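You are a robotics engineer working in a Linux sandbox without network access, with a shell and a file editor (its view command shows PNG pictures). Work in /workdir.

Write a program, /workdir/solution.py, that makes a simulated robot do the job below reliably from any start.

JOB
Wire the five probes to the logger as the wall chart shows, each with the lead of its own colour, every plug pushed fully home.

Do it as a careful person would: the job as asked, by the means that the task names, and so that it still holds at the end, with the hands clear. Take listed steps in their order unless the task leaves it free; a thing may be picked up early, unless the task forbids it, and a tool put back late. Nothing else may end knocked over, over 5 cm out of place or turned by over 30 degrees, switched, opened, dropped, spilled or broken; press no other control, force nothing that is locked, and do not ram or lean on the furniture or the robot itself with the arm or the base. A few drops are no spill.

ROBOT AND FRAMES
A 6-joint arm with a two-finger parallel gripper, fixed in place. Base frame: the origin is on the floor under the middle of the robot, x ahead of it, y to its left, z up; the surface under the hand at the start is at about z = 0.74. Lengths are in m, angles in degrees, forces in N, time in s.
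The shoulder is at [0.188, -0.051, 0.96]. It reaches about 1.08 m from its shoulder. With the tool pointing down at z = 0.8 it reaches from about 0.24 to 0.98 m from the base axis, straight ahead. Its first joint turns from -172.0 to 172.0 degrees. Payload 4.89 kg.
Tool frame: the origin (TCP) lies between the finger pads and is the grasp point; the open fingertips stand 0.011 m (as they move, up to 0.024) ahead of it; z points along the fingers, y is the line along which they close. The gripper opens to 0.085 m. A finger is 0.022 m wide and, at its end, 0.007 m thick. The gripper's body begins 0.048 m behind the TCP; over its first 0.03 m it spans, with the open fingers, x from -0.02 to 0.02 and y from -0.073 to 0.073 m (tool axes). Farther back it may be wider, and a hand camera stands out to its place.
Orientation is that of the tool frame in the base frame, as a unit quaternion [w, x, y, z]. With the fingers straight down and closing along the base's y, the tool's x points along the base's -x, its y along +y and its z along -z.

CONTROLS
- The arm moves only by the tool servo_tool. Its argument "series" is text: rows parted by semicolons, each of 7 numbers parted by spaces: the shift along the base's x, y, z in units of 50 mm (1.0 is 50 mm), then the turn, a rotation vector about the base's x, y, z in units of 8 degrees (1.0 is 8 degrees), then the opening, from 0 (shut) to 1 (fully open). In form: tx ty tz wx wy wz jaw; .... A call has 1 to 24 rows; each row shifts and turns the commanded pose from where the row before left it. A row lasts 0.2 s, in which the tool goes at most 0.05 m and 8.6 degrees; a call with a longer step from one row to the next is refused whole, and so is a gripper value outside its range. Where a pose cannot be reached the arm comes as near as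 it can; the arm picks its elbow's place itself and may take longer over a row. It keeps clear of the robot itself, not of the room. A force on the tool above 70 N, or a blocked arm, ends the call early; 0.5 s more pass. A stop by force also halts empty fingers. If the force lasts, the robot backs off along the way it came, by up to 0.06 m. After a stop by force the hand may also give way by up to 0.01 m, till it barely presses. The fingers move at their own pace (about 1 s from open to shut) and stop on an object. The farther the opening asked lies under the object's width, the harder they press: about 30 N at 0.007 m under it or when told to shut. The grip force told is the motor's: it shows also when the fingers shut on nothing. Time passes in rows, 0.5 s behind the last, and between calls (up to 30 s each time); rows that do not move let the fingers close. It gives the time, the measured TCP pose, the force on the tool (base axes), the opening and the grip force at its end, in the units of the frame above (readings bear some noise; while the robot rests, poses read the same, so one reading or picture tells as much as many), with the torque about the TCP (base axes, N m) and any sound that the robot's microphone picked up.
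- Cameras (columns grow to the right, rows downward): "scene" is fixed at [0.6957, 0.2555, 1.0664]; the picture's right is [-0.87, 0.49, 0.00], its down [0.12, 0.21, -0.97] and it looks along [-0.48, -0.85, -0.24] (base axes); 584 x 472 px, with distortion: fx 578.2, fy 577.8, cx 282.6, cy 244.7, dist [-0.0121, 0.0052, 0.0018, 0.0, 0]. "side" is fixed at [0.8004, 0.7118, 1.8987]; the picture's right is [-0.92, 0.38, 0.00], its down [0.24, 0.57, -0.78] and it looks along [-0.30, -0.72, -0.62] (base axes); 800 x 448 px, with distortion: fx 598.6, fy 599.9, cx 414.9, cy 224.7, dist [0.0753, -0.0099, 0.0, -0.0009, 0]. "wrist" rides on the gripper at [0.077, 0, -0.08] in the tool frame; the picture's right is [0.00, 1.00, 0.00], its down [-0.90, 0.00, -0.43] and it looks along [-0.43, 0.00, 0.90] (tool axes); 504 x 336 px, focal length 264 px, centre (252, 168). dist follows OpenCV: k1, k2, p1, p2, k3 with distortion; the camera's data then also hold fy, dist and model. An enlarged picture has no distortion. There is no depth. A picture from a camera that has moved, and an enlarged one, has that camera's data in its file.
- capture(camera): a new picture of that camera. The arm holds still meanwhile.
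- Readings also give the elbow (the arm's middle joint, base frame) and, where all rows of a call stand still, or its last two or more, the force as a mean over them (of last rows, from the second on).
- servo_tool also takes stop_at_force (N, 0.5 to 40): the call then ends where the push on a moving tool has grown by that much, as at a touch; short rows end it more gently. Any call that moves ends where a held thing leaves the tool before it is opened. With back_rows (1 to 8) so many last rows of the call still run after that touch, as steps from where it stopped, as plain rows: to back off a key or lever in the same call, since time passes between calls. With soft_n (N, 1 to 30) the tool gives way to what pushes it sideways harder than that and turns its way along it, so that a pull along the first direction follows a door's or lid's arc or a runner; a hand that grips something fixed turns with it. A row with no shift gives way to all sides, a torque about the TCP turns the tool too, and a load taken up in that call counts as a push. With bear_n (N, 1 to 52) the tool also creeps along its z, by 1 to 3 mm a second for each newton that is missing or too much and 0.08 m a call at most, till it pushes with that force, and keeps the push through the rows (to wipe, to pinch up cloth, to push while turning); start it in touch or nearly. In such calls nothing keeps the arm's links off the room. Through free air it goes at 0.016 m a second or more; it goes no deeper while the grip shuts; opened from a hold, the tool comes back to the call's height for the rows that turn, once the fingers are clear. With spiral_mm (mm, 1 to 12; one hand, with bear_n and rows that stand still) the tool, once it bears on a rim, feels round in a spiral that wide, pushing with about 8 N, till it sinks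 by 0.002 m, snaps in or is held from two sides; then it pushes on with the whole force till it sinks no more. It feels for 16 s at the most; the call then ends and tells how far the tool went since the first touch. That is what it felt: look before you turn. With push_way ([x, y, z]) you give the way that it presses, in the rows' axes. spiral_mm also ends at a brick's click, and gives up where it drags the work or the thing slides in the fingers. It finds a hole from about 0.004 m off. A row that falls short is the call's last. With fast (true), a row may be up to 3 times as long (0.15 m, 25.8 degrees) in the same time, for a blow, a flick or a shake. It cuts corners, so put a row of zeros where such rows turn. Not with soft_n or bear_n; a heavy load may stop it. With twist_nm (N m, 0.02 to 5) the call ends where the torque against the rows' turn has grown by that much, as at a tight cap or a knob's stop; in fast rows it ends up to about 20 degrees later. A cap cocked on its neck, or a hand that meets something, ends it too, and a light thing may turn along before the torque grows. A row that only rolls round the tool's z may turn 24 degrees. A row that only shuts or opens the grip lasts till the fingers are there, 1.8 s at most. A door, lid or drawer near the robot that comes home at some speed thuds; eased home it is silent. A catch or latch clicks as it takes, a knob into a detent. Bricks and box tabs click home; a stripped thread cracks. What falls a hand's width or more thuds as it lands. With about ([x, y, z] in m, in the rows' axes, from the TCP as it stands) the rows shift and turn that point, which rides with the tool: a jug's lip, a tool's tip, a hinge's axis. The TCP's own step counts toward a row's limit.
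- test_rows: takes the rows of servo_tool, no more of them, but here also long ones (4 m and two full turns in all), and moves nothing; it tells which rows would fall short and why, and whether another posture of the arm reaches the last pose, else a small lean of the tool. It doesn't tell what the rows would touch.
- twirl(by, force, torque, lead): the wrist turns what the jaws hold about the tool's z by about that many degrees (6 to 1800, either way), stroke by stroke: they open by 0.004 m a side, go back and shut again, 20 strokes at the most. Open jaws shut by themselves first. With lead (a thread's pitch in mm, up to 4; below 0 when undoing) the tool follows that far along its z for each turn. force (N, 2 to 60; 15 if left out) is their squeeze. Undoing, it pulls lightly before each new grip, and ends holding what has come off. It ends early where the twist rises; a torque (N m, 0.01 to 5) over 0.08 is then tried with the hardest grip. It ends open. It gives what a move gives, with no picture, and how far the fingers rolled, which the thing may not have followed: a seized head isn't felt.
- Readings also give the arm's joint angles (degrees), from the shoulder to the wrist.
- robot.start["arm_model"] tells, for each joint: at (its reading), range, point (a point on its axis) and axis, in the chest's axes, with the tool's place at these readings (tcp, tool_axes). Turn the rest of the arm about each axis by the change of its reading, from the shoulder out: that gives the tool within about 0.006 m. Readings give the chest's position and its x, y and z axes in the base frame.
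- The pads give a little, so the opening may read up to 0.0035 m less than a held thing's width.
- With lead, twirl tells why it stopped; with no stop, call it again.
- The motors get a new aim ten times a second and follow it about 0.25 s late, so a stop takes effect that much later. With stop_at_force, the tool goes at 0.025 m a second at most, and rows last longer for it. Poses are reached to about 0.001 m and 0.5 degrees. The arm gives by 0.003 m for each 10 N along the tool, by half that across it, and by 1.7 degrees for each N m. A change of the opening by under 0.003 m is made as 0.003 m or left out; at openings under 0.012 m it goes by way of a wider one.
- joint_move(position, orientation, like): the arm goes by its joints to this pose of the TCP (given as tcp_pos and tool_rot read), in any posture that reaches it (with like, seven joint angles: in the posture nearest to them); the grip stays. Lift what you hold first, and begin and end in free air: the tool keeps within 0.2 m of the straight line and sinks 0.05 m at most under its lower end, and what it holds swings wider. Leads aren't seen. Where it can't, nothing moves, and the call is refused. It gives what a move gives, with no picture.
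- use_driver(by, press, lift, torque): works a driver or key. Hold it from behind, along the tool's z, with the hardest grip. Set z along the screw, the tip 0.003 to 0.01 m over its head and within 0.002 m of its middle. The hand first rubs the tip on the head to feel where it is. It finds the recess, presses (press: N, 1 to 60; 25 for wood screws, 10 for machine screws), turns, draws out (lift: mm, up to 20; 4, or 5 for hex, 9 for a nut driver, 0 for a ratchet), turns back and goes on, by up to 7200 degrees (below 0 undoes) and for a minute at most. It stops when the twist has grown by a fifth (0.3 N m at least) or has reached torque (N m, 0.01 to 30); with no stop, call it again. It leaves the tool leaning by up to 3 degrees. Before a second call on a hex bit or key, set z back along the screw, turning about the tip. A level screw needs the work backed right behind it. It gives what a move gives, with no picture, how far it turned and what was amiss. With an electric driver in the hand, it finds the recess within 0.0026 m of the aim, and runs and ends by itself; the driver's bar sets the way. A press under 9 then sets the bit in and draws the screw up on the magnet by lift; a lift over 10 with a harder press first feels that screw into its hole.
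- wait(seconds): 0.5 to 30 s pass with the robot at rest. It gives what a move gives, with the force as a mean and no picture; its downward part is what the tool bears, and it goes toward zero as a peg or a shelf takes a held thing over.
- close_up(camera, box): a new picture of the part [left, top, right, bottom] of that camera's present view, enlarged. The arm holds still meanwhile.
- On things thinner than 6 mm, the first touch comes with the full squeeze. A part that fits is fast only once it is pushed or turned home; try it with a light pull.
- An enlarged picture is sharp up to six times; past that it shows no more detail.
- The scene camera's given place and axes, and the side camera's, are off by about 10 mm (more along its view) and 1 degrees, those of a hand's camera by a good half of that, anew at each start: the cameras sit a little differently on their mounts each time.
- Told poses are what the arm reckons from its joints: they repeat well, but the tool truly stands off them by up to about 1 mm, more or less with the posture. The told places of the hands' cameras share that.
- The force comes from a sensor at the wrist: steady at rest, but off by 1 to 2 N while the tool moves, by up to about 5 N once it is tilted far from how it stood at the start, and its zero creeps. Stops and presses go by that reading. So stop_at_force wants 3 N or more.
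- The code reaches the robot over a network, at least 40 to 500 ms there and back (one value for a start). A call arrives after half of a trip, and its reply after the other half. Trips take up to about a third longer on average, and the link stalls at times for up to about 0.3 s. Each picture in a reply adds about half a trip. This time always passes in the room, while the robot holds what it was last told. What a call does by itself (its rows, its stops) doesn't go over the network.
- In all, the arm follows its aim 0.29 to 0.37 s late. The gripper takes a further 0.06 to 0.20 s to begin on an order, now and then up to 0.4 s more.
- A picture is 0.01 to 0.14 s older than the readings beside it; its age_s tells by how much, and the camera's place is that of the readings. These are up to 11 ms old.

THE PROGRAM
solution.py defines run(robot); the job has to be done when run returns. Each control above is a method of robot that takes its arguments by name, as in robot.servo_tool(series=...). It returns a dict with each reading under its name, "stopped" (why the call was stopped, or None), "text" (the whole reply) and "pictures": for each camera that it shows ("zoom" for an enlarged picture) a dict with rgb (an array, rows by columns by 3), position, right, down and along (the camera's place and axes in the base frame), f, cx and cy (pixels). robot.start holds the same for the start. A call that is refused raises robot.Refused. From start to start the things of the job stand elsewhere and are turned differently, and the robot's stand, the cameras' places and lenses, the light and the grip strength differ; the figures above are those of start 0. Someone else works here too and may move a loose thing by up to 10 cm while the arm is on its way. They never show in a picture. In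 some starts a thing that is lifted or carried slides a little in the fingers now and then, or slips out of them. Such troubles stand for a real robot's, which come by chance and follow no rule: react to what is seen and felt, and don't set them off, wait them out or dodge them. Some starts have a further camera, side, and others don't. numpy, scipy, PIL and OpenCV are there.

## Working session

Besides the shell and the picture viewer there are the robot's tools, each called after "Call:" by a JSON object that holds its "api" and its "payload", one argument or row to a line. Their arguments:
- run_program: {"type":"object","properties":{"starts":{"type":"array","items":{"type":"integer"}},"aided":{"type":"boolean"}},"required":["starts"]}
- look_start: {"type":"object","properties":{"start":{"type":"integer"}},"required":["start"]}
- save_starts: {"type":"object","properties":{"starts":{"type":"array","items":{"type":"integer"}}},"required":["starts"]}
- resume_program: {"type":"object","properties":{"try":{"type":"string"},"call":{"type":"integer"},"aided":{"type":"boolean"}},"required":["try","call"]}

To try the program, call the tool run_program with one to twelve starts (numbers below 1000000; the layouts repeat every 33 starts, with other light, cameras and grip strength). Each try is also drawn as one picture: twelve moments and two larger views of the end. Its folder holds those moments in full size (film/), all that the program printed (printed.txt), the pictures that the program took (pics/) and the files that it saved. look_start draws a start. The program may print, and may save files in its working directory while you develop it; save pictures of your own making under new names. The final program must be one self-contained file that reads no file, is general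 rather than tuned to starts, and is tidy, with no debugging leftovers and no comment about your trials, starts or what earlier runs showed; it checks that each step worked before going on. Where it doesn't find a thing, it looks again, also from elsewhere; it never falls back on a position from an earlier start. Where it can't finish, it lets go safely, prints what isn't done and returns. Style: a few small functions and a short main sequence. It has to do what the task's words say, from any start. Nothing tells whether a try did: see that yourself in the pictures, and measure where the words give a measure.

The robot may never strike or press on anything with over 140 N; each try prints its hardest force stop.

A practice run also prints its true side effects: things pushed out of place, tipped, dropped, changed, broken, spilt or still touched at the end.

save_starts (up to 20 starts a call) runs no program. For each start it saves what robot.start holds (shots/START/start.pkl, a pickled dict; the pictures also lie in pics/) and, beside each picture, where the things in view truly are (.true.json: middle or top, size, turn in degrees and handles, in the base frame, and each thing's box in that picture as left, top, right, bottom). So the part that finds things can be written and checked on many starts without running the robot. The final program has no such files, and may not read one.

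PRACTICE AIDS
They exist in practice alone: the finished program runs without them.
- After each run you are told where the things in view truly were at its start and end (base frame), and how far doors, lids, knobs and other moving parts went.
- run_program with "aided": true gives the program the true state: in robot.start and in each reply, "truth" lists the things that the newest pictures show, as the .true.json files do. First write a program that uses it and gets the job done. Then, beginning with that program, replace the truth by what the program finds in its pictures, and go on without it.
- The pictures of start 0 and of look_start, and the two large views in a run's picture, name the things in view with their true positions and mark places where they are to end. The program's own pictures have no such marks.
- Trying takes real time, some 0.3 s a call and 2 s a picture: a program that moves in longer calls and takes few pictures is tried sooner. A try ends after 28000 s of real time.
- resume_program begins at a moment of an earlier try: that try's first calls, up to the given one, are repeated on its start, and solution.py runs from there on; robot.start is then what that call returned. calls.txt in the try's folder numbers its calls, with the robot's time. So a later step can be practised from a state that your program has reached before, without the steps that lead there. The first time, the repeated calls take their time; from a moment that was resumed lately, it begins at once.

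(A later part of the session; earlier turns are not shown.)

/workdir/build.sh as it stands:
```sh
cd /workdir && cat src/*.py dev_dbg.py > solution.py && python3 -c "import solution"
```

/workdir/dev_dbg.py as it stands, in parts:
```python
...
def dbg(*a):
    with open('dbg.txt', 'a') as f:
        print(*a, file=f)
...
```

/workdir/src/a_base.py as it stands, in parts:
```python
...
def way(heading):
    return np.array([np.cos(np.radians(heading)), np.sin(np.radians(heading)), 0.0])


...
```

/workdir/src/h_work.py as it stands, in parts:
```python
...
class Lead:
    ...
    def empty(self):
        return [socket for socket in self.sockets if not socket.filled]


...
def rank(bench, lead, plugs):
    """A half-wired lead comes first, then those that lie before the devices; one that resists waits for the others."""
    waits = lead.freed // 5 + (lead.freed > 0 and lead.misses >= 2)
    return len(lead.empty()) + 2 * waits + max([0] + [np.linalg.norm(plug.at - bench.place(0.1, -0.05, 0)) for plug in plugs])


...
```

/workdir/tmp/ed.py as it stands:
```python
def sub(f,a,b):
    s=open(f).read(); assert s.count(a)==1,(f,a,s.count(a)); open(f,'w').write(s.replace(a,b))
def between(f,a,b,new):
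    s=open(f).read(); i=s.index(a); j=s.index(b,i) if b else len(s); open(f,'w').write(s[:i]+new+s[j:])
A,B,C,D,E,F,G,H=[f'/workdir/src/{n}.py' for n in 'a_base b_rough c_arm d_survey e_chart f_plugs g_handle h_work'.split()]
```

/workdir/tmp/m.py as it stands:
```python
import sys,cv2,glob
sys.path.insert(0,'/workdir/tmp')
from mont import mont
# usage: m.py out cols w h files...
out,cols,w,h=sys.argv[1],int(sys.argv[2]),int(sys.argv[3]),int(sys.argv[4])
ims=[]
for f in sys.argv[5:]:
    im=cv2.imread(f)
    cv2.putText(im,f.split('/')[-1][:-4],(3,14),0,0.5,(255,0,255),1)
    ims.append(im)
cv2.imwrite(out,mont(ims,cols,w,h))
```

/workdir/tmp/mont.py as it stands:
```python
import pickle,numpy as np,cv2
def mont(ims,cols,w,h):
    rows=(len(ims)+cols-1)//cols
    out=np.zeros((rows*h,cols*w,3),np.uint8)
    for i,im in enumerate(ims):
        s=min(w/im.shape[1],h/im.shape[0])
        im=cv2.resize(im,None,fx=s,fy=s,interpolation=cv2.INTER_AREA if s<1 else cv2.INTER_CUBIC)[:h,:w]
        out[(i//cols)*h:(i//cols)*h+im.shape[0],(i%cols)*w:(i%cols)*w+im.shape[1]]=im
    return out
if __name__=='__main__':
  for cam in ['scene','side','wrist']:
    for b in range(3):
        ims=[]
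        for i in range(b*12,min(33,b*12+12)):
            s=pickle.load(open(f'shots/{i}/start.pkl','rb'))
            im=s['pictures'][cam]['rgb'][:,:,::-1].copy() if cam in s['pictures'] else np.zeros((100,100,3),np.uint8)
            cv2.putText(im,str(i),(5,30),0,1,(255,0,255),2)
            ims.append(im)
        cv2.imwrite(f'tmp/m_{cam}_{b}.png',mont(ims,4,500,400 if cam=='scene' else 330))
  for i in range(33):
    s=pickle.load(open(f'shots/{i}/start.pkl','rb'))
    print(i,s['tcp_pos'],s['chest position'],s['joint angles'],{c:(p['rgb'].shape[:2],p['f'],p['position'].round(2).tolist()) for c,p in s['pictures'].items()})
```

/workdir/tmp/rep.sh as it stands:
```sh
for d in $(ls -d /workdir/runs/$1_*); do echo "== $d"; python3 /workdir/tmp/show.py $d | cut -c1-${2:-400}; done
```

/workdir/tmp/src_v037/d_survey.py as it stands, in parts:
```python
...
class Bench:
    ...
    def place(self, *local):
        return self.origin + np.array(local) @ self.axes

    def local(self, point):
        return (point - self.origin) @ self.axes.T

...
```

View /workdir/runs/041_start1007/film.png

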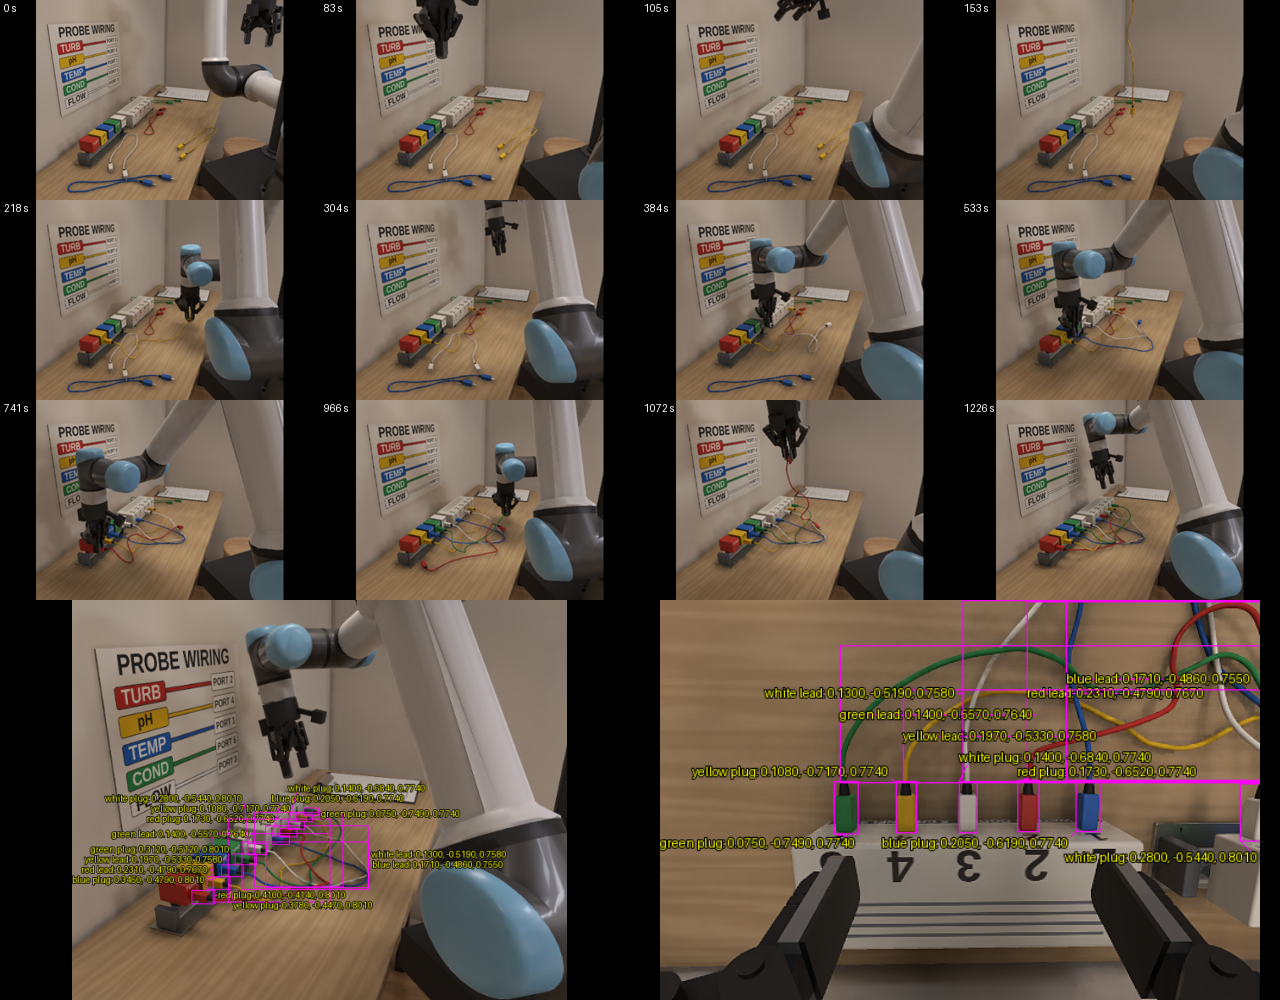

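```bash
cd /workdir; tail -45 runs/041_start39/dbg.txt | cut -c1-200; ls runs/041_start39/pics/*zoom.png | tail -4; python3 tmp/m.py tmp/a.png 2 756 504 $(ls runs/041_start39/pics/*zoom.png | tail -4)
```

```text
SCAN 878 ['g(0.292 -0.200 -77 s0.89)']
PICK g(0.292 -0.200 -77 s0.89) 0 
  closer ['g(0.292 -0.199 -76 s0.94)']
  grip 894 0.0133 [-0.1 -1.1  0.3] -0.2
  spiral 2 [-0.8049 10.1278  0.3676]  it sank and bears again, or is held from t None
   !move 921 stopped in row 15: the force on the tool changed by as much as was ask [-0.0144  0.0136 -0.0001] [-1.8  0.1  1.1]
  push True -13.9 [ 1.2091 -1.3372  1.1   ] -1.7
  out the red probe 0.0 1.13
  out the yellow probe 0.0 1.32
  out the blue probe -0.2 1.0
  out the green probe -0.2 0.88
  out the white probe -0.2 1.38
  out port 2 0.2 1.07
  out port 4 12.8 -0.03
  out port 1 0.2 0.96
  out port 5 0.2 0.95
  out port 3 0.2 1.33
  grip 942 0.0 [ 0.4 -0.9 -0.1] 0.3
SCAN 955 ['y(0.325 -0.032 -9 s0.79)']
PICK None None 
SCAN 964 ['y(0.325 -0.032 -9 s0.80)']
PICK None None 
  grip 982 0.0133 [-1.  -3.4 -0.2] 0.1
  unplug True [ 0.4 -1.6  0. ] pop
  hoist [ 0.3 -0.2  0. ]
  spiral 2 [-0.2817  9.6683  0.1759]  it sank and bears again, or is held from t None
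   !move 1056 stopped in row 16: the force on the tool changed by as much as was ask [-0.0126  0.0129 -0.0011] [-2.3 -0.5  1.1]
  push True -13.8 [ 1.9866 -1.2624  1.1   ] -3.7
SCAN 1068 ['y(0.323 -0.163 -45 s0.85)']
PICK y(0.323 -0.163 -45 s0.85) 0 
  closer ['y(0.324 -0.162 -44 s0.91)']
  grip 1084 0.0129 [-0.5 -1.  -0.5] 0.8
  spiral 2 [-0.4855 10.2279  0.8728]  it sank and bears again, or is held from t None
   !move 1110 stopped in row 16: the force on the tool changed by as much as was ask [-0.0136  0.0132 -0.0001] [-0.4 -1.7  0.6]
  push True -12.7 [1.4801 0.927  0.6   ] -2.2
  out the red probe 0.0 1.19
  out the yellow probe 0.0 1.28
  out the blue probe -0.2 0.98
  out the green probe -0.4 0.86
  out the white probe -0.4 1.36
  out port 2 0.0 1.08
  out port 4 0.0 1.32
  out port 1 0.0 0.98
  out port 5 0.0 0.93
  out port 3 0.0 1.33
runs/041_start39/pics/495_zoom.png
runs/041_start39/pics/497_zoom.png
runs/041_start39/pics/574_zoom.png
runs/041_start39/pics/576_zoom.png
```

View /workdir/tmp/a.png

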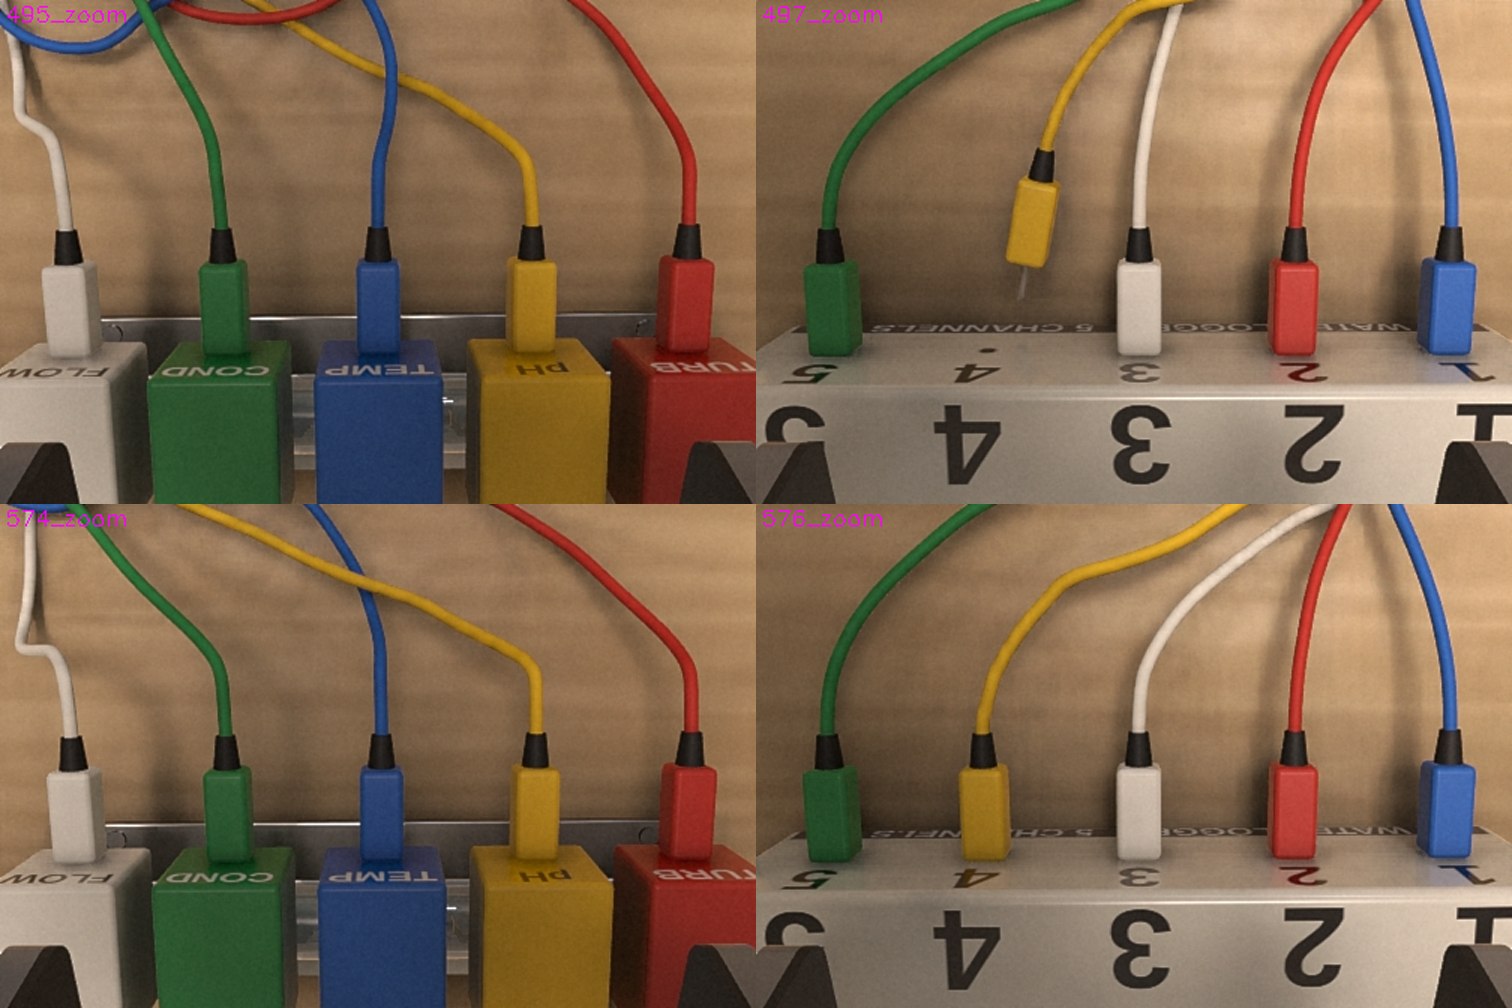

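```bash
cd /workdir; python3 - <<'E'
exec(open('tmp/ed.py').read())
sub(H,'''    return len(lead.empty()) + 2 * waits + max([0] + [np.linalg.norm(plug.at - bench.place(0.1, -0.05, 0)) for plug in plugs])
''','''    middles = [bench.local(plug.at - 0.1 * way(plug.heading)) for plug in plugs]
    remoteness = min((np.hypot(3 * (right - np.clip(right, -0.1, 0.38)), ahead) for right, ahead, _ in middles), default=0)
    return len(lead.empty()) + 2 * waits + min(remoteness, 0.9)
''')
E
sh build.sh; python3 - <<'E'
import re,glob,numpy as np
for f in sorted(glob.glob('/workdir/runs/0[2-4]*/dbg.txt')):
    l=[x for x in open(f) if x.startswith('SCAN')]
    if not l: continue
    ps=re.findall(r"(\w)\((\S+) (\S+) (\S+) s",l[0])
    r={}
    for c,t,n,h in ps:
        t,n,h=float(t),float(n),np.radians(float(h))
        t,n=t+0.1*np.sin(h),n-0.1*np.cos(h)
        r[c]=min(r.get(c,9),np.hypot(3*(t-np.clip(t,-.1,.38)),n))
    print(f.split('/')[3],sorted((round(float(v),2),k) for k,v in r.items()))
E
```

```text
024_start0 [(0.06, 'w'), (0.09, 'r'), (0.11, 'y'), (0.16, 'g'), (0.17, 'b')]
024_start21 [(0.01, 'y'), (0.04, 'w'), (0.08, 'r'), (0.16, 'b'), (0.61, 'g')]
024_start5 [(0.02, 'w'), (0.04, 'g'), (0.04, 'r'), (0.18, 'b'), (0.21, 'y')]
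024_start7 [(0.03, 'w'), (0.13, 'r'), (0.15, 'b'), (0.26, 'y'), (0.27, 'g')]
027_start0 [(0.06, 'w'), (0.09, 'r'), (0.11, 'y'), (0.15, 'g'), (0.17, 'b')]
027_start21 [(0.02, 'y'), (0.04, 'w'), (0.08, 'r'), (0.16, 'b'), (0.61, 'g')]
028_start40 [(0.03, 'w'), (0.13, 'r'), (0.15, 'b'), (0.26, 'y'), (0.28, 'g')]
028_start46 [(0.11, 'w'), (0.13, 'b'), (0.13, 'r'), (0.13, 'y'), (0.17, 'g')]
033_start12 [(0.05, 'r'), (0.13, 'w'), (0.15, 'g'), (0.21, 'b'), (0.26, 'y')]
033_start46 [(0.11, 'w'), (0.13, 'b'), (0.13, 'r'), (0.13, 'y'), (0.17, 'g')]
034_start37 [(0.07, 'r'), (0.08, 'y'), (0.11, 'w'), (0.24, 'b'), (0.29, 'g')]
034_start61 [(0.02, 'y'), (0.03, 'r'), (0.08, 'w'), (0.32, 'b'), (0.34, 'g')]
034_start66 [(0.06, 'w'), (0.09, 'r'), (0.11, 'y'), (0.15, 'g'), (0.17, 'b')]
035_start12 [(0.26, 'y')]
036_start40 [(0.26, 'y')]
037_start35 [(0.0, 'y'), (0.1, 'w'), (0.11, 'r'), (0.39, 'b'), (0.43, 'g')]
037_start44 [(0.05, 'r'), (0.07, 'y'), (0.12, 'w'), (0.14, 'g'), (0.44, 'b')]
037_start63 [(0.01, 'w'), (0.11, 'y'), (0.14, 'r'), (0.33, 'g'), (0.42, 'b')]
041_start1007 [(0.0, 'r'), (0.0, 'w'), (0.13, 'b'), (0.26, 'y'), (0.36, 'g')]
041_start38 [(0.02, 'w'), (0.04, 'r'), (0.05, 'g'), (0.19, 'b'), (0.21, 'y')]
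041_start39 [(0.05, 'w'), (0.06, 'r'), (0.1, 'g'), (0.14, 'b'), (0.27, 'y')]
041_start68 [(0.01, 'y'), (0.11, 'w'), (0.12, 'r'), (0.39, 'b'), (0.42, 'g')]
```

```bash
cd /workdir; python3 - <<'E'
exec(open('tmp/ed.py').read())
sub(H,"np.hypot(3 * (right - np.clip(right, -0.1, 0.38)), ahead)","np.hypot(4 * (right - np.clip(right, -0.05, 0.35)), ahead)")
E
sh build.sh; python3 - <<'E'
import re,glob,numpy as np
for f in sorted(glob.glob('/workdir/runs/0[2-4]*/dbg.txt')):
    l=[x for x in open(f) if x.startswith('SCAN')]
    if not l: continue
    ps=re.findall(r"(\w)\((\S+) (\S+) (\S+) s",l[0])
    r={}
    for c,t,n,h in ps:
        t,n,h=float(t),float(n),np.radians(float(h))
        t,n=t+0.1*np.sin(h),n-0.1*np.cos(h)
        r[c]=min(r.get(c,9),np.hypot(4*(t-np.clip(t,-.05,.35)),n))
    print(f.split('/')[3],sorted((round(float(v),2),k) for k,v in r.items()))
E
```

```text
024_start0 [(0.06, 'w'), (0.09, 'r'), (0.11, 'y'), (0.32, 'g'), (0.41, 'b')]
024_start21 [(0.01, 'y'), (0.04, 'w'), (0.08, 'r'), (0.3, 'b'), (0.92, 'g')]
024_start5 [(0.02, 'w'), (0.04, 'r'), (0.14, 'g'), (0.21, 'y'), (0.41, 'b')]
024_start7 [(0.03, 'w'), (0.13, 'r'), (0.26, 'y'), (0.36, 'b'), (0.48, 'g')]
027_start0 [(0.06, 'w'), (0.09, 'r'), (0.11, 'y'), (0.32, 'g'), (0.42, 'b')]
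027_start21 [(0.02, 'y'), (0.04, 'w'), (0.08, 'r'), (0.3, 'b'), (0.92, 'g')]
028_start40 [(0.03, 'w'), (0.13, 'r'), (0.26, 'y'), (0.36, 'b'), (0.48, 'g')]
028_start46 [(0.11, 'w'), (0.13, 'r'), (0.13, 'y'), (0.17, 'g'), (0.34, 'b')]
033_start12 [(0.05, 'r'), (0.13, 'w'), (0.26, 'y'), (0.28, 'g'), (0.41, 'b')]
033_start46 [(0.11, 'w'), (0.13, 'r'), (0.13, 'y'), (0.17, 'g'), (0.34, 'b')]
034_start37 [(0.07, 'r'), (0.08, 'y'), (0.11, 'w'), (0.48, 'b'), (0.5, 'g')]
034_start61 [(0.02, 'y'), (0.03, 'r'), (0.08, 'w'), (0.56, 'g'), (0.62, 'b')]
034_start66 [(0.06, 'w'), (0.09, 'r'), (0.11, 'y'), (0.32, 'g'), (0.42, 'b')]
035_start12 [(0.26, 'y')]
036_start40 [(0.26, 'y')]
037_start35 [(0.0, 'y'), (0.1, 'w'), (0.11, 'r'), (0.69, 'g'), (0.72, 'b')]
037_start44 [(0.05, 'r'), (0.07, 'y'), (0.12, 'w'), (0.29, 'g'), (0.78, 'b')]
037_start63 [(0.01, 'w'), (0.11, 'y'), (0.14, 'r'), (0.55, 'g'), (0.75, 'b')]
041_start1007 [(0.0, 'r'), (0.0, 'w'), (0.22, 'b'), (0.26, 'y'), (0.6, 'g')]
041_start38 [(0.02, 'w'), (0.04, 'r'), (0.15, 'g'), (0.21, 'y'), (0.42, 'b')]
041_start39 [(0.05, 'w'), (0.06, 'r'), (0.23, 'g'), (0.27, 'y'), (0.35, 'b')]
041_start68 [(0.01, 'y'), (0.11, 'w'), (0.12, 'r'), (0.68, 'g'), (0.71, 'b')]
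```

Call:
{"api": "run_program", "payload": {
  "starts": [34,36,41,42,43,47]
}}

```text
start 34: the program ran to its end; ended at 951 s after 424 calls; force stops 0; side effects: none; picture: runs/042_start34/film.png
truly, at the start (base frame, m): red lead middle [0.262, -0.751, 0.744]; red plug middle [0.142, -0.867, 0.746], turned 84.0 degrees; red plug middle [0.162, -0.81, 0.746], turned 29.0 degrees; yellow lead middle [0.224, -0.67, 0.743]; yellow plug middle [0.242, -0.505, 0.746], turned 57.0 degrees; yellow plug middle [0.271, -0.557, 0.746], turned 89.0 degrees; blue lead middle [0.591, -0.477, 0.743]; blue plug middle [0.467, -0.365, 0.746], turned 132.0 degrees; blue plug middle [0.527, -0.372, 0.746], turned 105.0 degrees; green lead middle [0.11, -0.894, 0.743]; green plug middle [-0.025, -0.805, 0.746], turned 158.0 degrees; green plug middle [0.034, -0.793, 0.746], turned 133.0 degrees; white lead middle [0.345, -0.61, 0.743]; white plug middle [0.445, -0.508, 0.746], turned 124.0 degrees; white plug middle [0.462, -0.565, 0.746], turned 83.0 degrees
truly, at the end (base frame, m): red lead middle [0.338, -0.579, 0.759]; red plug middle [0.279, -0.758, 0.774], turned 78.0 degrees; red plug middle [0.516, -0.52, 0.801], turned -129.0 degrees; yellow lead middle [0.286, -0.627, 0.762]; yellow plug middle [0.484, -0.553, 0.801], turned -2.0 degrees; yellow plug middle [0.214, -0.823, 0.774], turned 37.0 degrees; blue lead middle [0.316, -0.579, 0.761]; blue plug middle [0.311, -0.725, 0.774], turned 130.0 degrees; blue plug middle [0.451, -0.585, 0.801], turned 63.0 degrees; green lead middle [0.229, -0.656, 0.76]; green plug middle [0.419, -0.618, 0.801], turned -114.0 degrees; green plug middle [0.181, -0.856, 0.774], turned 33.0 degrees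; white lead middle [0.24, -0.636, 0.758]; white plug middle [0.246, -0.791, 0.774], turned -172.0 degrees; white plug middle [0.386, -0.65, 0.801], turned 67.0 degrees
All ten plugs are home.

start 36: the program ran to its end; ended at 896 s after 368 calls; force stops 0; side effects: none; picture: runs/042_start36/film.png
truly, at the start (base frame, m): red lead middle [0.255, -0.628, 0.743]; red plug middle [0.232, -0.794, 0.746], turned -112.0 degrees; red plug middle [0.204, -0.74, 0.746], turned -101.0 degrees; yellow lead middle [0.319, -0.6, 0.743]; yellow plug middle [0.349, -0.436, 0.746], turned 53.0 degrees; yellow plug middle [0.374, -0.491, 0.746], turned 93.0 degrees; blue lead middle [0.629, -0.347, 0.743]; blue plug middle [0.486, -0.261, 0.746], turned 138.0 degrees; blue plug middle [0.545, -0.275, 0.746], turned 87.0 degrees; green lead middle [0.186, -0.897, 0.743]; green plug middle [0.062, -0.785, 0.746], turned 133.0 degrees; green plug middle [0.117, -0.808, 0.746], turned 78.0 degrees; white lead middle [0.457, -0.49, 0.743]; white plug middle [0.538, -0.344, 0.746], turned 71.0 degrees; white plug middle [0.545, -0.404, 0.746], turned 37.0 degrees
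truly, at the end (base frame, m): red lead middle [0.448, -0.464, 0.756]; red plug middle [0.385, -0.652, 0.774], turned 23.0 degrees; red plug middle [0.622, -0.414, 0.801], turned -144.0 degrees; yellow lead middle [0.399, -0.519, 0.759]; yellow plug middle [0.59, -0.447, 0.801], turned -129.0 degrees; yellow plug middle [0.32, -0.717, 0.774], turned 33.0 degrees; blue lead middle [0.387, -0.49, 0.756]; blue plug middle [0.557, -0.479, 0.801], turned -135.0 degrees; blue plug middle [0.417, -0.619, 0.774], turned -124.0 degrees; green lead middle [0.338, -0.548, 0.76]; green plug middle [0.525, -0.512, 0.801], turned 35.0 degrees; green plug middle [0.287, -0.75, 0.774], turned 48.0 degrees; white lead middle [0.376, -0.538, 0.757]; white plug middle [0.352, -0.684, 0.774], turned -11.0 degrees; white plug middle [0.492, -0.544, 0.801], turned 50.0 degrees
All ten plugs are home.

start 41: the program ran to its end; ended at 878 s after 398 calls; force stops 0; side effects: none; picture: runs/042_start41/film.png
truly, at the start (base frame, m): red lead middle [0.184, -0.652, 0.743]; red plug middle [0.086, -0.788, 0.746], turned -141.0 degrees; red plug middle [0.087, -0.728, 0.746], turned -128.0 degrees; yellow lead middle [0.056, -0.455, 0.742]; yellow plug middle [0.207, -0.386, 0.746], turned -43.0 degrees; yellow plug middle [0.177, -0.438, 0.746], turned -50.0 degrees; blue lead middle [0.479, -0.35, 0.743]; blue plug middle [0.33, -0.273, 0.746], turned 145.0 degrees; blue plug middle [0.39, -0.278, 0.746], turned 115.0 degrees; green lead middle [-0.051, -0.83, 0.743]; green plug middle [-0.155, -0.698, 0.746], turned 125.0 degrees; green plug middle [-0.101, -0.726, 0.746], turned 83.0 degrees; white lead middle [0.302, -0.459, 0.743]; white plug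 middle [0.42, -0.349, 0.746], turned 30.0 degrees; white plug middle [0.384, -0.397, 0.746], turned -37.0 degrees
truly, at the end (base frame, m): red lead middle [0.268, -0.514, 0.754]; red plug middle [0.208, -0.687, 0.774], turned 35.0 degrees; red plug middle [0.445, -0.45, 0.801], turned -135.0 degrees; yellow lead middle [0.231, -0.565, 0.759]; yellow plug middle [0.143, -0.752, 0.774], turned 29.0 degrees; yellow plug middle [0.413, -0.482, 0.801], turned -118.0 degrees; blue lead middle [0.265, -0.523, 0.764]; blue plug middle [0.24, -0.655, 0.774], turned -67.0 degrees; blue plug middle [0.38, -0.515, 0.801], turned 49.0 degrees; green lead middle [0.155, -0.587, 0.761]; green plug middle [0.348, -0.547, 0.801], turned 99.0 degrees; green plug middle [0.11, -0.785, 0.774], turned 25.0 degrees; white lead middle [0.194, -0.57, 0.758]; white plug middle [0.315, -0.58, 0.801], turned 47.0 degrees; white plug middle [0.175, -0.72, 0.774], turned 29.0 degrees
All ten plugs are home.

start 42: the program ran to its end; ended at 776 s after 396 calls; force stops 0; side effects: none; picture: runs/042_start42/film.png
truly, at the start (base frame, m): red lead middle [0.114, -0.643, 0.743]; red plug middle [0.012, -0.777, 0.746], turned -135.0 degrees; red plug middle [0.025, -0.719, 0.746], turned -145.0 degrees; yellow lead middle [0.039, -0.56, 0.743]; yellow plug middle [0.066, -0.396, 0.746], turned 54.0 degrees; yellow plug middle [0.092, -0.45, 0.746], turned 94.0 degrees; blue lead middle [0.428, -0.27, 0.743]; blue plug middle [0.27, -0.216, 0.746], turned 156.0 degrees; blue plug middle [0.328, -0.199, 0.746], turned 128.0 degrees; green lead middle [0.043, -0.881, 0.743]; green plug middle [-0.077, -0.837, 0.746], turned -15.0 degrees; green plug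 middle [-0.02, -0.858, 0.746], turned 9.0 degrees; white lead middle [0.254, -0.537, 0.743]; white plug middle [0.354, -0.404, 0.746], turned 64.0 degrees; white plug middle [0.352, -0.464, 0.746], turned 29.0 degrees
truly, at the end (base frame, m): red lead middle [0.239, -0.48, 0.765]; red plug middle [0.173, -0.652, 0.774], turned 84.0 degrees; red plug middle [0.41, -0.414, 0.801], turned -134.0 degrees; yellow lead middle [0.18, -0.518, 0.761]; yellow plug middle [0.378, -0.447, 0.801], turned -142.0 degrees; yellow plug middle [0.108, -0.717, 0.774], turned 44.0 degrees; blue lead middle [0.209, -0.523, 0.758]; blue plug middle [0.205, -0.619, 0.774], turned 58.0 degrees; blue plug middle [0.345, -0.479, 0.801], turned -133.0 degrees; green lead middle [0.114, -0.577, 0.764]; green plug middle [0.313, -0.512, 0.801], turned -131.0 degrees; green plug middle [0.075, -0.749, 0.774], turned -75.0 degrees; white lead middle [0.16, -0.521, 0.755]; white plug middle [0.28, -0.544, 0.801], turned 63.0 degrees; white plug middle [0.14, -0.684, 0.774], turned 20.0 degrees
All ten plugs are home.

start 43: the program ran to its end; ended at 785 s after 393 calls; force stops 0; side effects: none; picture: runs/042_start43/film.png
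truly, at the start (base frame, m): red lead middle [0.264, -0.59, 0.743]; red plug middle [0.16, -0.72, 0.746], turned -143.0 degrees; red plug middle [0.163, -0.66, 0.746], turned -131.0 degrees; yellow lead middle [0.085, -0.54, 0.743]; yellow plug middle [0.208, -0.427, 0.746], turned 15.0 degrees; yellow plug middle [0.195, -0.486, 0.746], turned 56.0 degrees; blue lead middle [0.527, -0.312, 0.743]; blue plug middle [0.465, -0.157, 0.746], turned 106.0 degrees; blue plug middle [0.516, -0.189, 0.746], turned 78.0 degrees; green lead middle [0.004, -0.806, 0.743]; green plug middle [-0.082, -0.662, 0.746], turned 117.0 degrees; green plug middle [-0.033, -0.697, 0.746], turned 73.0 degrees; white lead middle [0.385, -0.44, 0.744]; white plug middle [0.42, -0.28, 0.746], turned 172.0 degrees; white plug middle [0.451, -0.331, 0.746], turned 133.0 degrees
truly, at the end (base frame, m): red lead middle [0.304, -0.477, 0.755]; red plug middle [0.243, -0.652, 0.774], turned -6.0 degrees; red plug middle [0.481, -0.414, 0.801], turned -133.0 degrees; yellow lead middle [0.254, -0.525, 0.76]; yellow plug middle [0.448, -0.447, 0.801], turned -126.0 degrees; yellow plug middle [0.178, -0.717, 0.774], turned 37.0 degrees; blue lead middle [0.275, -0.466, 0.757]; blue plug middle [0.416, -0.479, 0.801], turned 66.0 degrees; blue plug middle [0.276, -0.619, 0.774], turned 116.0 degrees; green lead middle [0.211, -0.551, 0.761]; green plug middle [0.383, -0.512, 0.801], turned 176.0 degrees; green plug middle [0.146, -0.749, 0.774], turned -125.0 degrees; white lead middle [0.191, -0.526, 0.755]; white plug middle [0.351, -0.544, 0.801], turned 51.0 degrees; white plug middle [0.211, -0.684, 0.774], turned 10.0 degrees
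All ten plugs are home.

start 47: the program ran to its end; ended at 796 s after 356 calls; force stops 0; side effects: none; picture: runs/042_start47/film.png
truly, at the start (base frame, m): red lead middle [0.177, -0.597, 0.743]; red plug middle [0.147, -0.761, 0.746], turned -115.0 degrees; red plug middle [0.122, -0.706, 0.746], turned -104.0 degrees; yellow lead middle [0.264, -0.609, 0.743]; yellow plug middle [0.351, -0.467, 0.746], turned 32.0 degrees; yellow plug middle [0.355, -0.527, 0.746], turned 72.0 degrees; blue lead middle [0.596, -0.377, 0.743]; blue plug middle [0.479, -0.258, 0.746], turned 129.0 degrees; blue plug middle [0.538, -0.269, 0.746], turned 101.0 degrees; green lead middle [0.123, -0.859, 0.743]; green plug middle [-0.003, -0.75, 0.746], turned 149.0 degrees; green plug middle [0.057, -0.756, 0.746], turned 115.0 degrees; white lead middle [0.402, -0.609, 0.743]; white plug middle [0.471, -0.474, 0.746], turned 104.0 degrees; white plug middle [0.501, -0.526, 0.746], turned 5.0 degrees; clipboard middle [-0.071, -1.018, 0.749], turned -131.0 degrees
truly, at the end (base frame, m): red lead middle [0.366, -0.54, 0.758]; red plug middle [0.314, -0.723, 0.774], turned 37.0 degrees; red plug middle [0.552, -0.485, 0.801], turned -103.0 degrees; yellow lead middle [0.321, -0.59, 0.76]; yellow plug middle [0.519, -0.518, 0.801], turned -127.0 degrees; yellow plug middle [0.249, -0.788, 0.774], turned 51.0 degrees; blue lead middle [0.337, -0.55, 0.764]; blue plug middle [0.346, -0.69, 0.774], turned -135.0 degrees; blue plug middle [0.487, -0.55, 0.801], turned -27.0 degrees; green lead middle [0.261, -0.626, 0.759]; green plug middle [0.454, -0.583, 0.801], turned -41.0 degrees; green plug middle [0.216, -0.82, 0.774], turned 38.0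 degrees; white lead middle [0.282, -0.581, 0.754]; white plug middle [0.421, -0.615, 0.801], turned -79.0 degrees; white plug middle [0.281, -0.755, 0.774], turned 29.0 degrees
All ten plugs are home.
```

```bash
cd /workdir; sh tmp/rep.sh 042 700; python3 tmp/m.py tmp/a.png 4 480 320 $(for d in runs/042_*; do ls $d/pics/*zoom.png | tail -2; done)
```

```text
== /workdir/runs/042_start34
2 SCAN 193  | PICK None None | PICK w(-0.049 -0.069 114 s0.37 c0.17) 0 -13 | closer [w(-0.050 -0.072 110 s0.94 c0.28)] | PICK w~(0.111 -0.043 60 s0.74) 20 | closer [w~(0.107 -0.041 60 s0.88)] | grip 218 0.0028 [-1.3 2.7 7.] 1.0 | set down [0.107 -0.144 0.025] [-0.127 0.024 0.] | !move 242 r7F [0.000 -0.000 0.010] [-0.2 -0.8 -0.1]
5 SCAN 418  | PICK y(0.120 -0.197 123 s0.81 c0.10) 0 | closer [y(0.120 -0.198 123 s0.91 c0.09)] | PICK y(0.116 -0.157 122 s0.75 c0.12) 0 | closer [y(0.115 -0.159 124 s0.93 c0.13)] | PICK y~(0.163 -0.170 -60 s1.00 c0.16) 0 | closer [y~(0.160 -0.171 -60 s1.00 c0.20)] | grip 448 0.0028 [-0.2 -0.3 0.2] 0.3 | set down [0.119 -0.214 0.024] [-0.039 -0.025 0.] | !move 464 r7F [0.000 -0.000 0.002] [-0.4 0.2 1.6]
8 SCAN 633  | PICK g(0.493 -0.188 -165 s0.86) 0 | closer [g(0.494 -0.190 -165 s0.94)] | grip 652 0.0131 [-0.3 -0.5 0.4] 0.1 | hoist [0.3 -0.2 0.] | !move 667 None [-0.015 -0.013 -0.038] [0.2 0.8 0.2] | spiral 2 [0.2 10.3 -0.2] sank None | push True -10.4 [-1.0 -4.1 2.2] -2.7
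OK 0:r 1:r 3:w 4:w 6:y 7:y 9:g 10:b 11:b
outs 10 -0.4 -0.2 0.87 []
All ten plugs are home.
== /workdir/runs/042_start36
OK 0:w 1:w 2:y 3:y 4:r 5:r 6:b 7:b 8:g 9:g
outs 10 0.0 0.4 0.93 []
All ten plugs are home.
== /workdir/runs/042_start41
2 SCAN 193  | PICK w(-0.144 -0.102 55 s0.89 c0.21) 0 | closer [w(-0.145 -0.101 58 s0.98 c0.20)] | PICK w(-0.084 -0.093 54 s0.88 c0.18) 0 | closer [w(-0.085 -0.092 57 s0.98 c0.27)] | PICK w~(-0.095 -0.129 75 s0.67) 0 | closer [w~(-0.098 -0.127 75 s0.83)] | grip 217 0.0027 [-0.6 2.4 6.1] 0.7 | set down [-0.034 -0.185 0.024] [-0.046 0.025 0.]
9 SCAN 726  | PICK g(0.508 -0.260 158 s0.91) 10 | closer [g(0.508 -0.261 155 s0.94)] | grip 745 0.0132 [0.2 1.1 0.9] -0.0 | hoist [0.3 -0.2 0.] | !move 759 None [-0.063 -0.016 -0.076] [-0.6 0.1 -0.9] | spiral 2 [0.2 12.1 0.6] sank None | push True -16.6 [-0.7 -1.9 -1.] 7.3
OK 0:r 1:r 3:w 4:w 5:y 6:y 7:b 8:b 10:g
outs 10 -0.6 0.2 0.8 []
All ten plugs are home.
== /workdir/runs/042_start42
0 !move 14 None  | !move 15 None [0.011 0.077 0.025] [-0.6 -1.1 0.2]
6 SCAN 412  | PICK y(0.267 -0.204 -93 s0.90) 0 | closer [y(0.268 -0.204 -90 s0.92)] | !move 421 None [0.000 -0. 0.037] [0.2 -0.3 -0.1] | !move 426 None [0.045 0.125 -0.123] [0. 0.1 -0.6]
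OK 1:w 2:w 3:r 4:r 5:y 7:y 8:b 9:b 10:g 11:g
outs 10 -0.2 0.4 0.87 []
All ten plugs are home.
== /workdir/runs/042_start43
4 SCAN 303  | PICK y(0.164 -0.163 81 s0.82) 0 | closer [y(0.163 -0.163 81 s0.91 c0.12)] | PICK y(0.112 -0.196 81 s0.74 c0.12) 0 | closer [y(0.111 -0.196 81 s0.85 c0.16)] | PICK y~(0.237 -0.175 80 s0.90 c0.08) 0 | closer [y~(0.248 -0.176 80 s0.99 c0.08)] | !move 320 r3F [0. 0.000 0.000] [-0.6 -0.2 0.9] | grip 321 0.003 [0.1 -0.1 0.5] 0.8 | set down [0.304 -0.252 0.024] [-0.084 0.012 0.] | !move 338 r6F [0.000 -0.000 0.003] [-0.2 -0.2 2.3]
9 SCAN 631  | PICK g(0.482 -0.232 149 s0.89) 10 | closer [g(0.482 -0.233 147 s0.94)] | grip 648 0.0129 [-0.5 0. 0.] -0.3 | hoist [0.3 -0.2 0.] | !move 659 None [-0.056 -0.020 -0.095] [-0.8 -0.2 0.] | spiral 2 [0.0 13.2 0.9] sank None | push True -12.9 [0.0 -4.2 1.3] -2.7
10 SCAN 719  | PICK g(0.307 -0.180 -117 s0.91) 0 | closer [g(0.307 -0.179 -119 s0.96)] | grip 732 0.0133 [-0.4 0.3 0.3] 0.1 | spiral 2 [0.0 11.2 1.8] sank None | push False -18.4 [-1.1 -3.9 0.8] -2.5 | grip 772 0.008 [-0.3 -0.6 -0.7] -0.1 | push True -36.6 [0.5 -2.6 1.4] -2.2
OK 0:r 1:r 2:w 3:w 5:y 6:y 7:b 8:b
outs 10 -0.2 0.2 0.9 []
All ten plugs are home.
== /workdir/runs/042_start47
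OK 0:w 1:w 2:y 3:y 4:r 5:r 6:g 7:g 8:b 9:b
outs 10 -0.4 0.0 0.88 []
All ten plugs are home.
```

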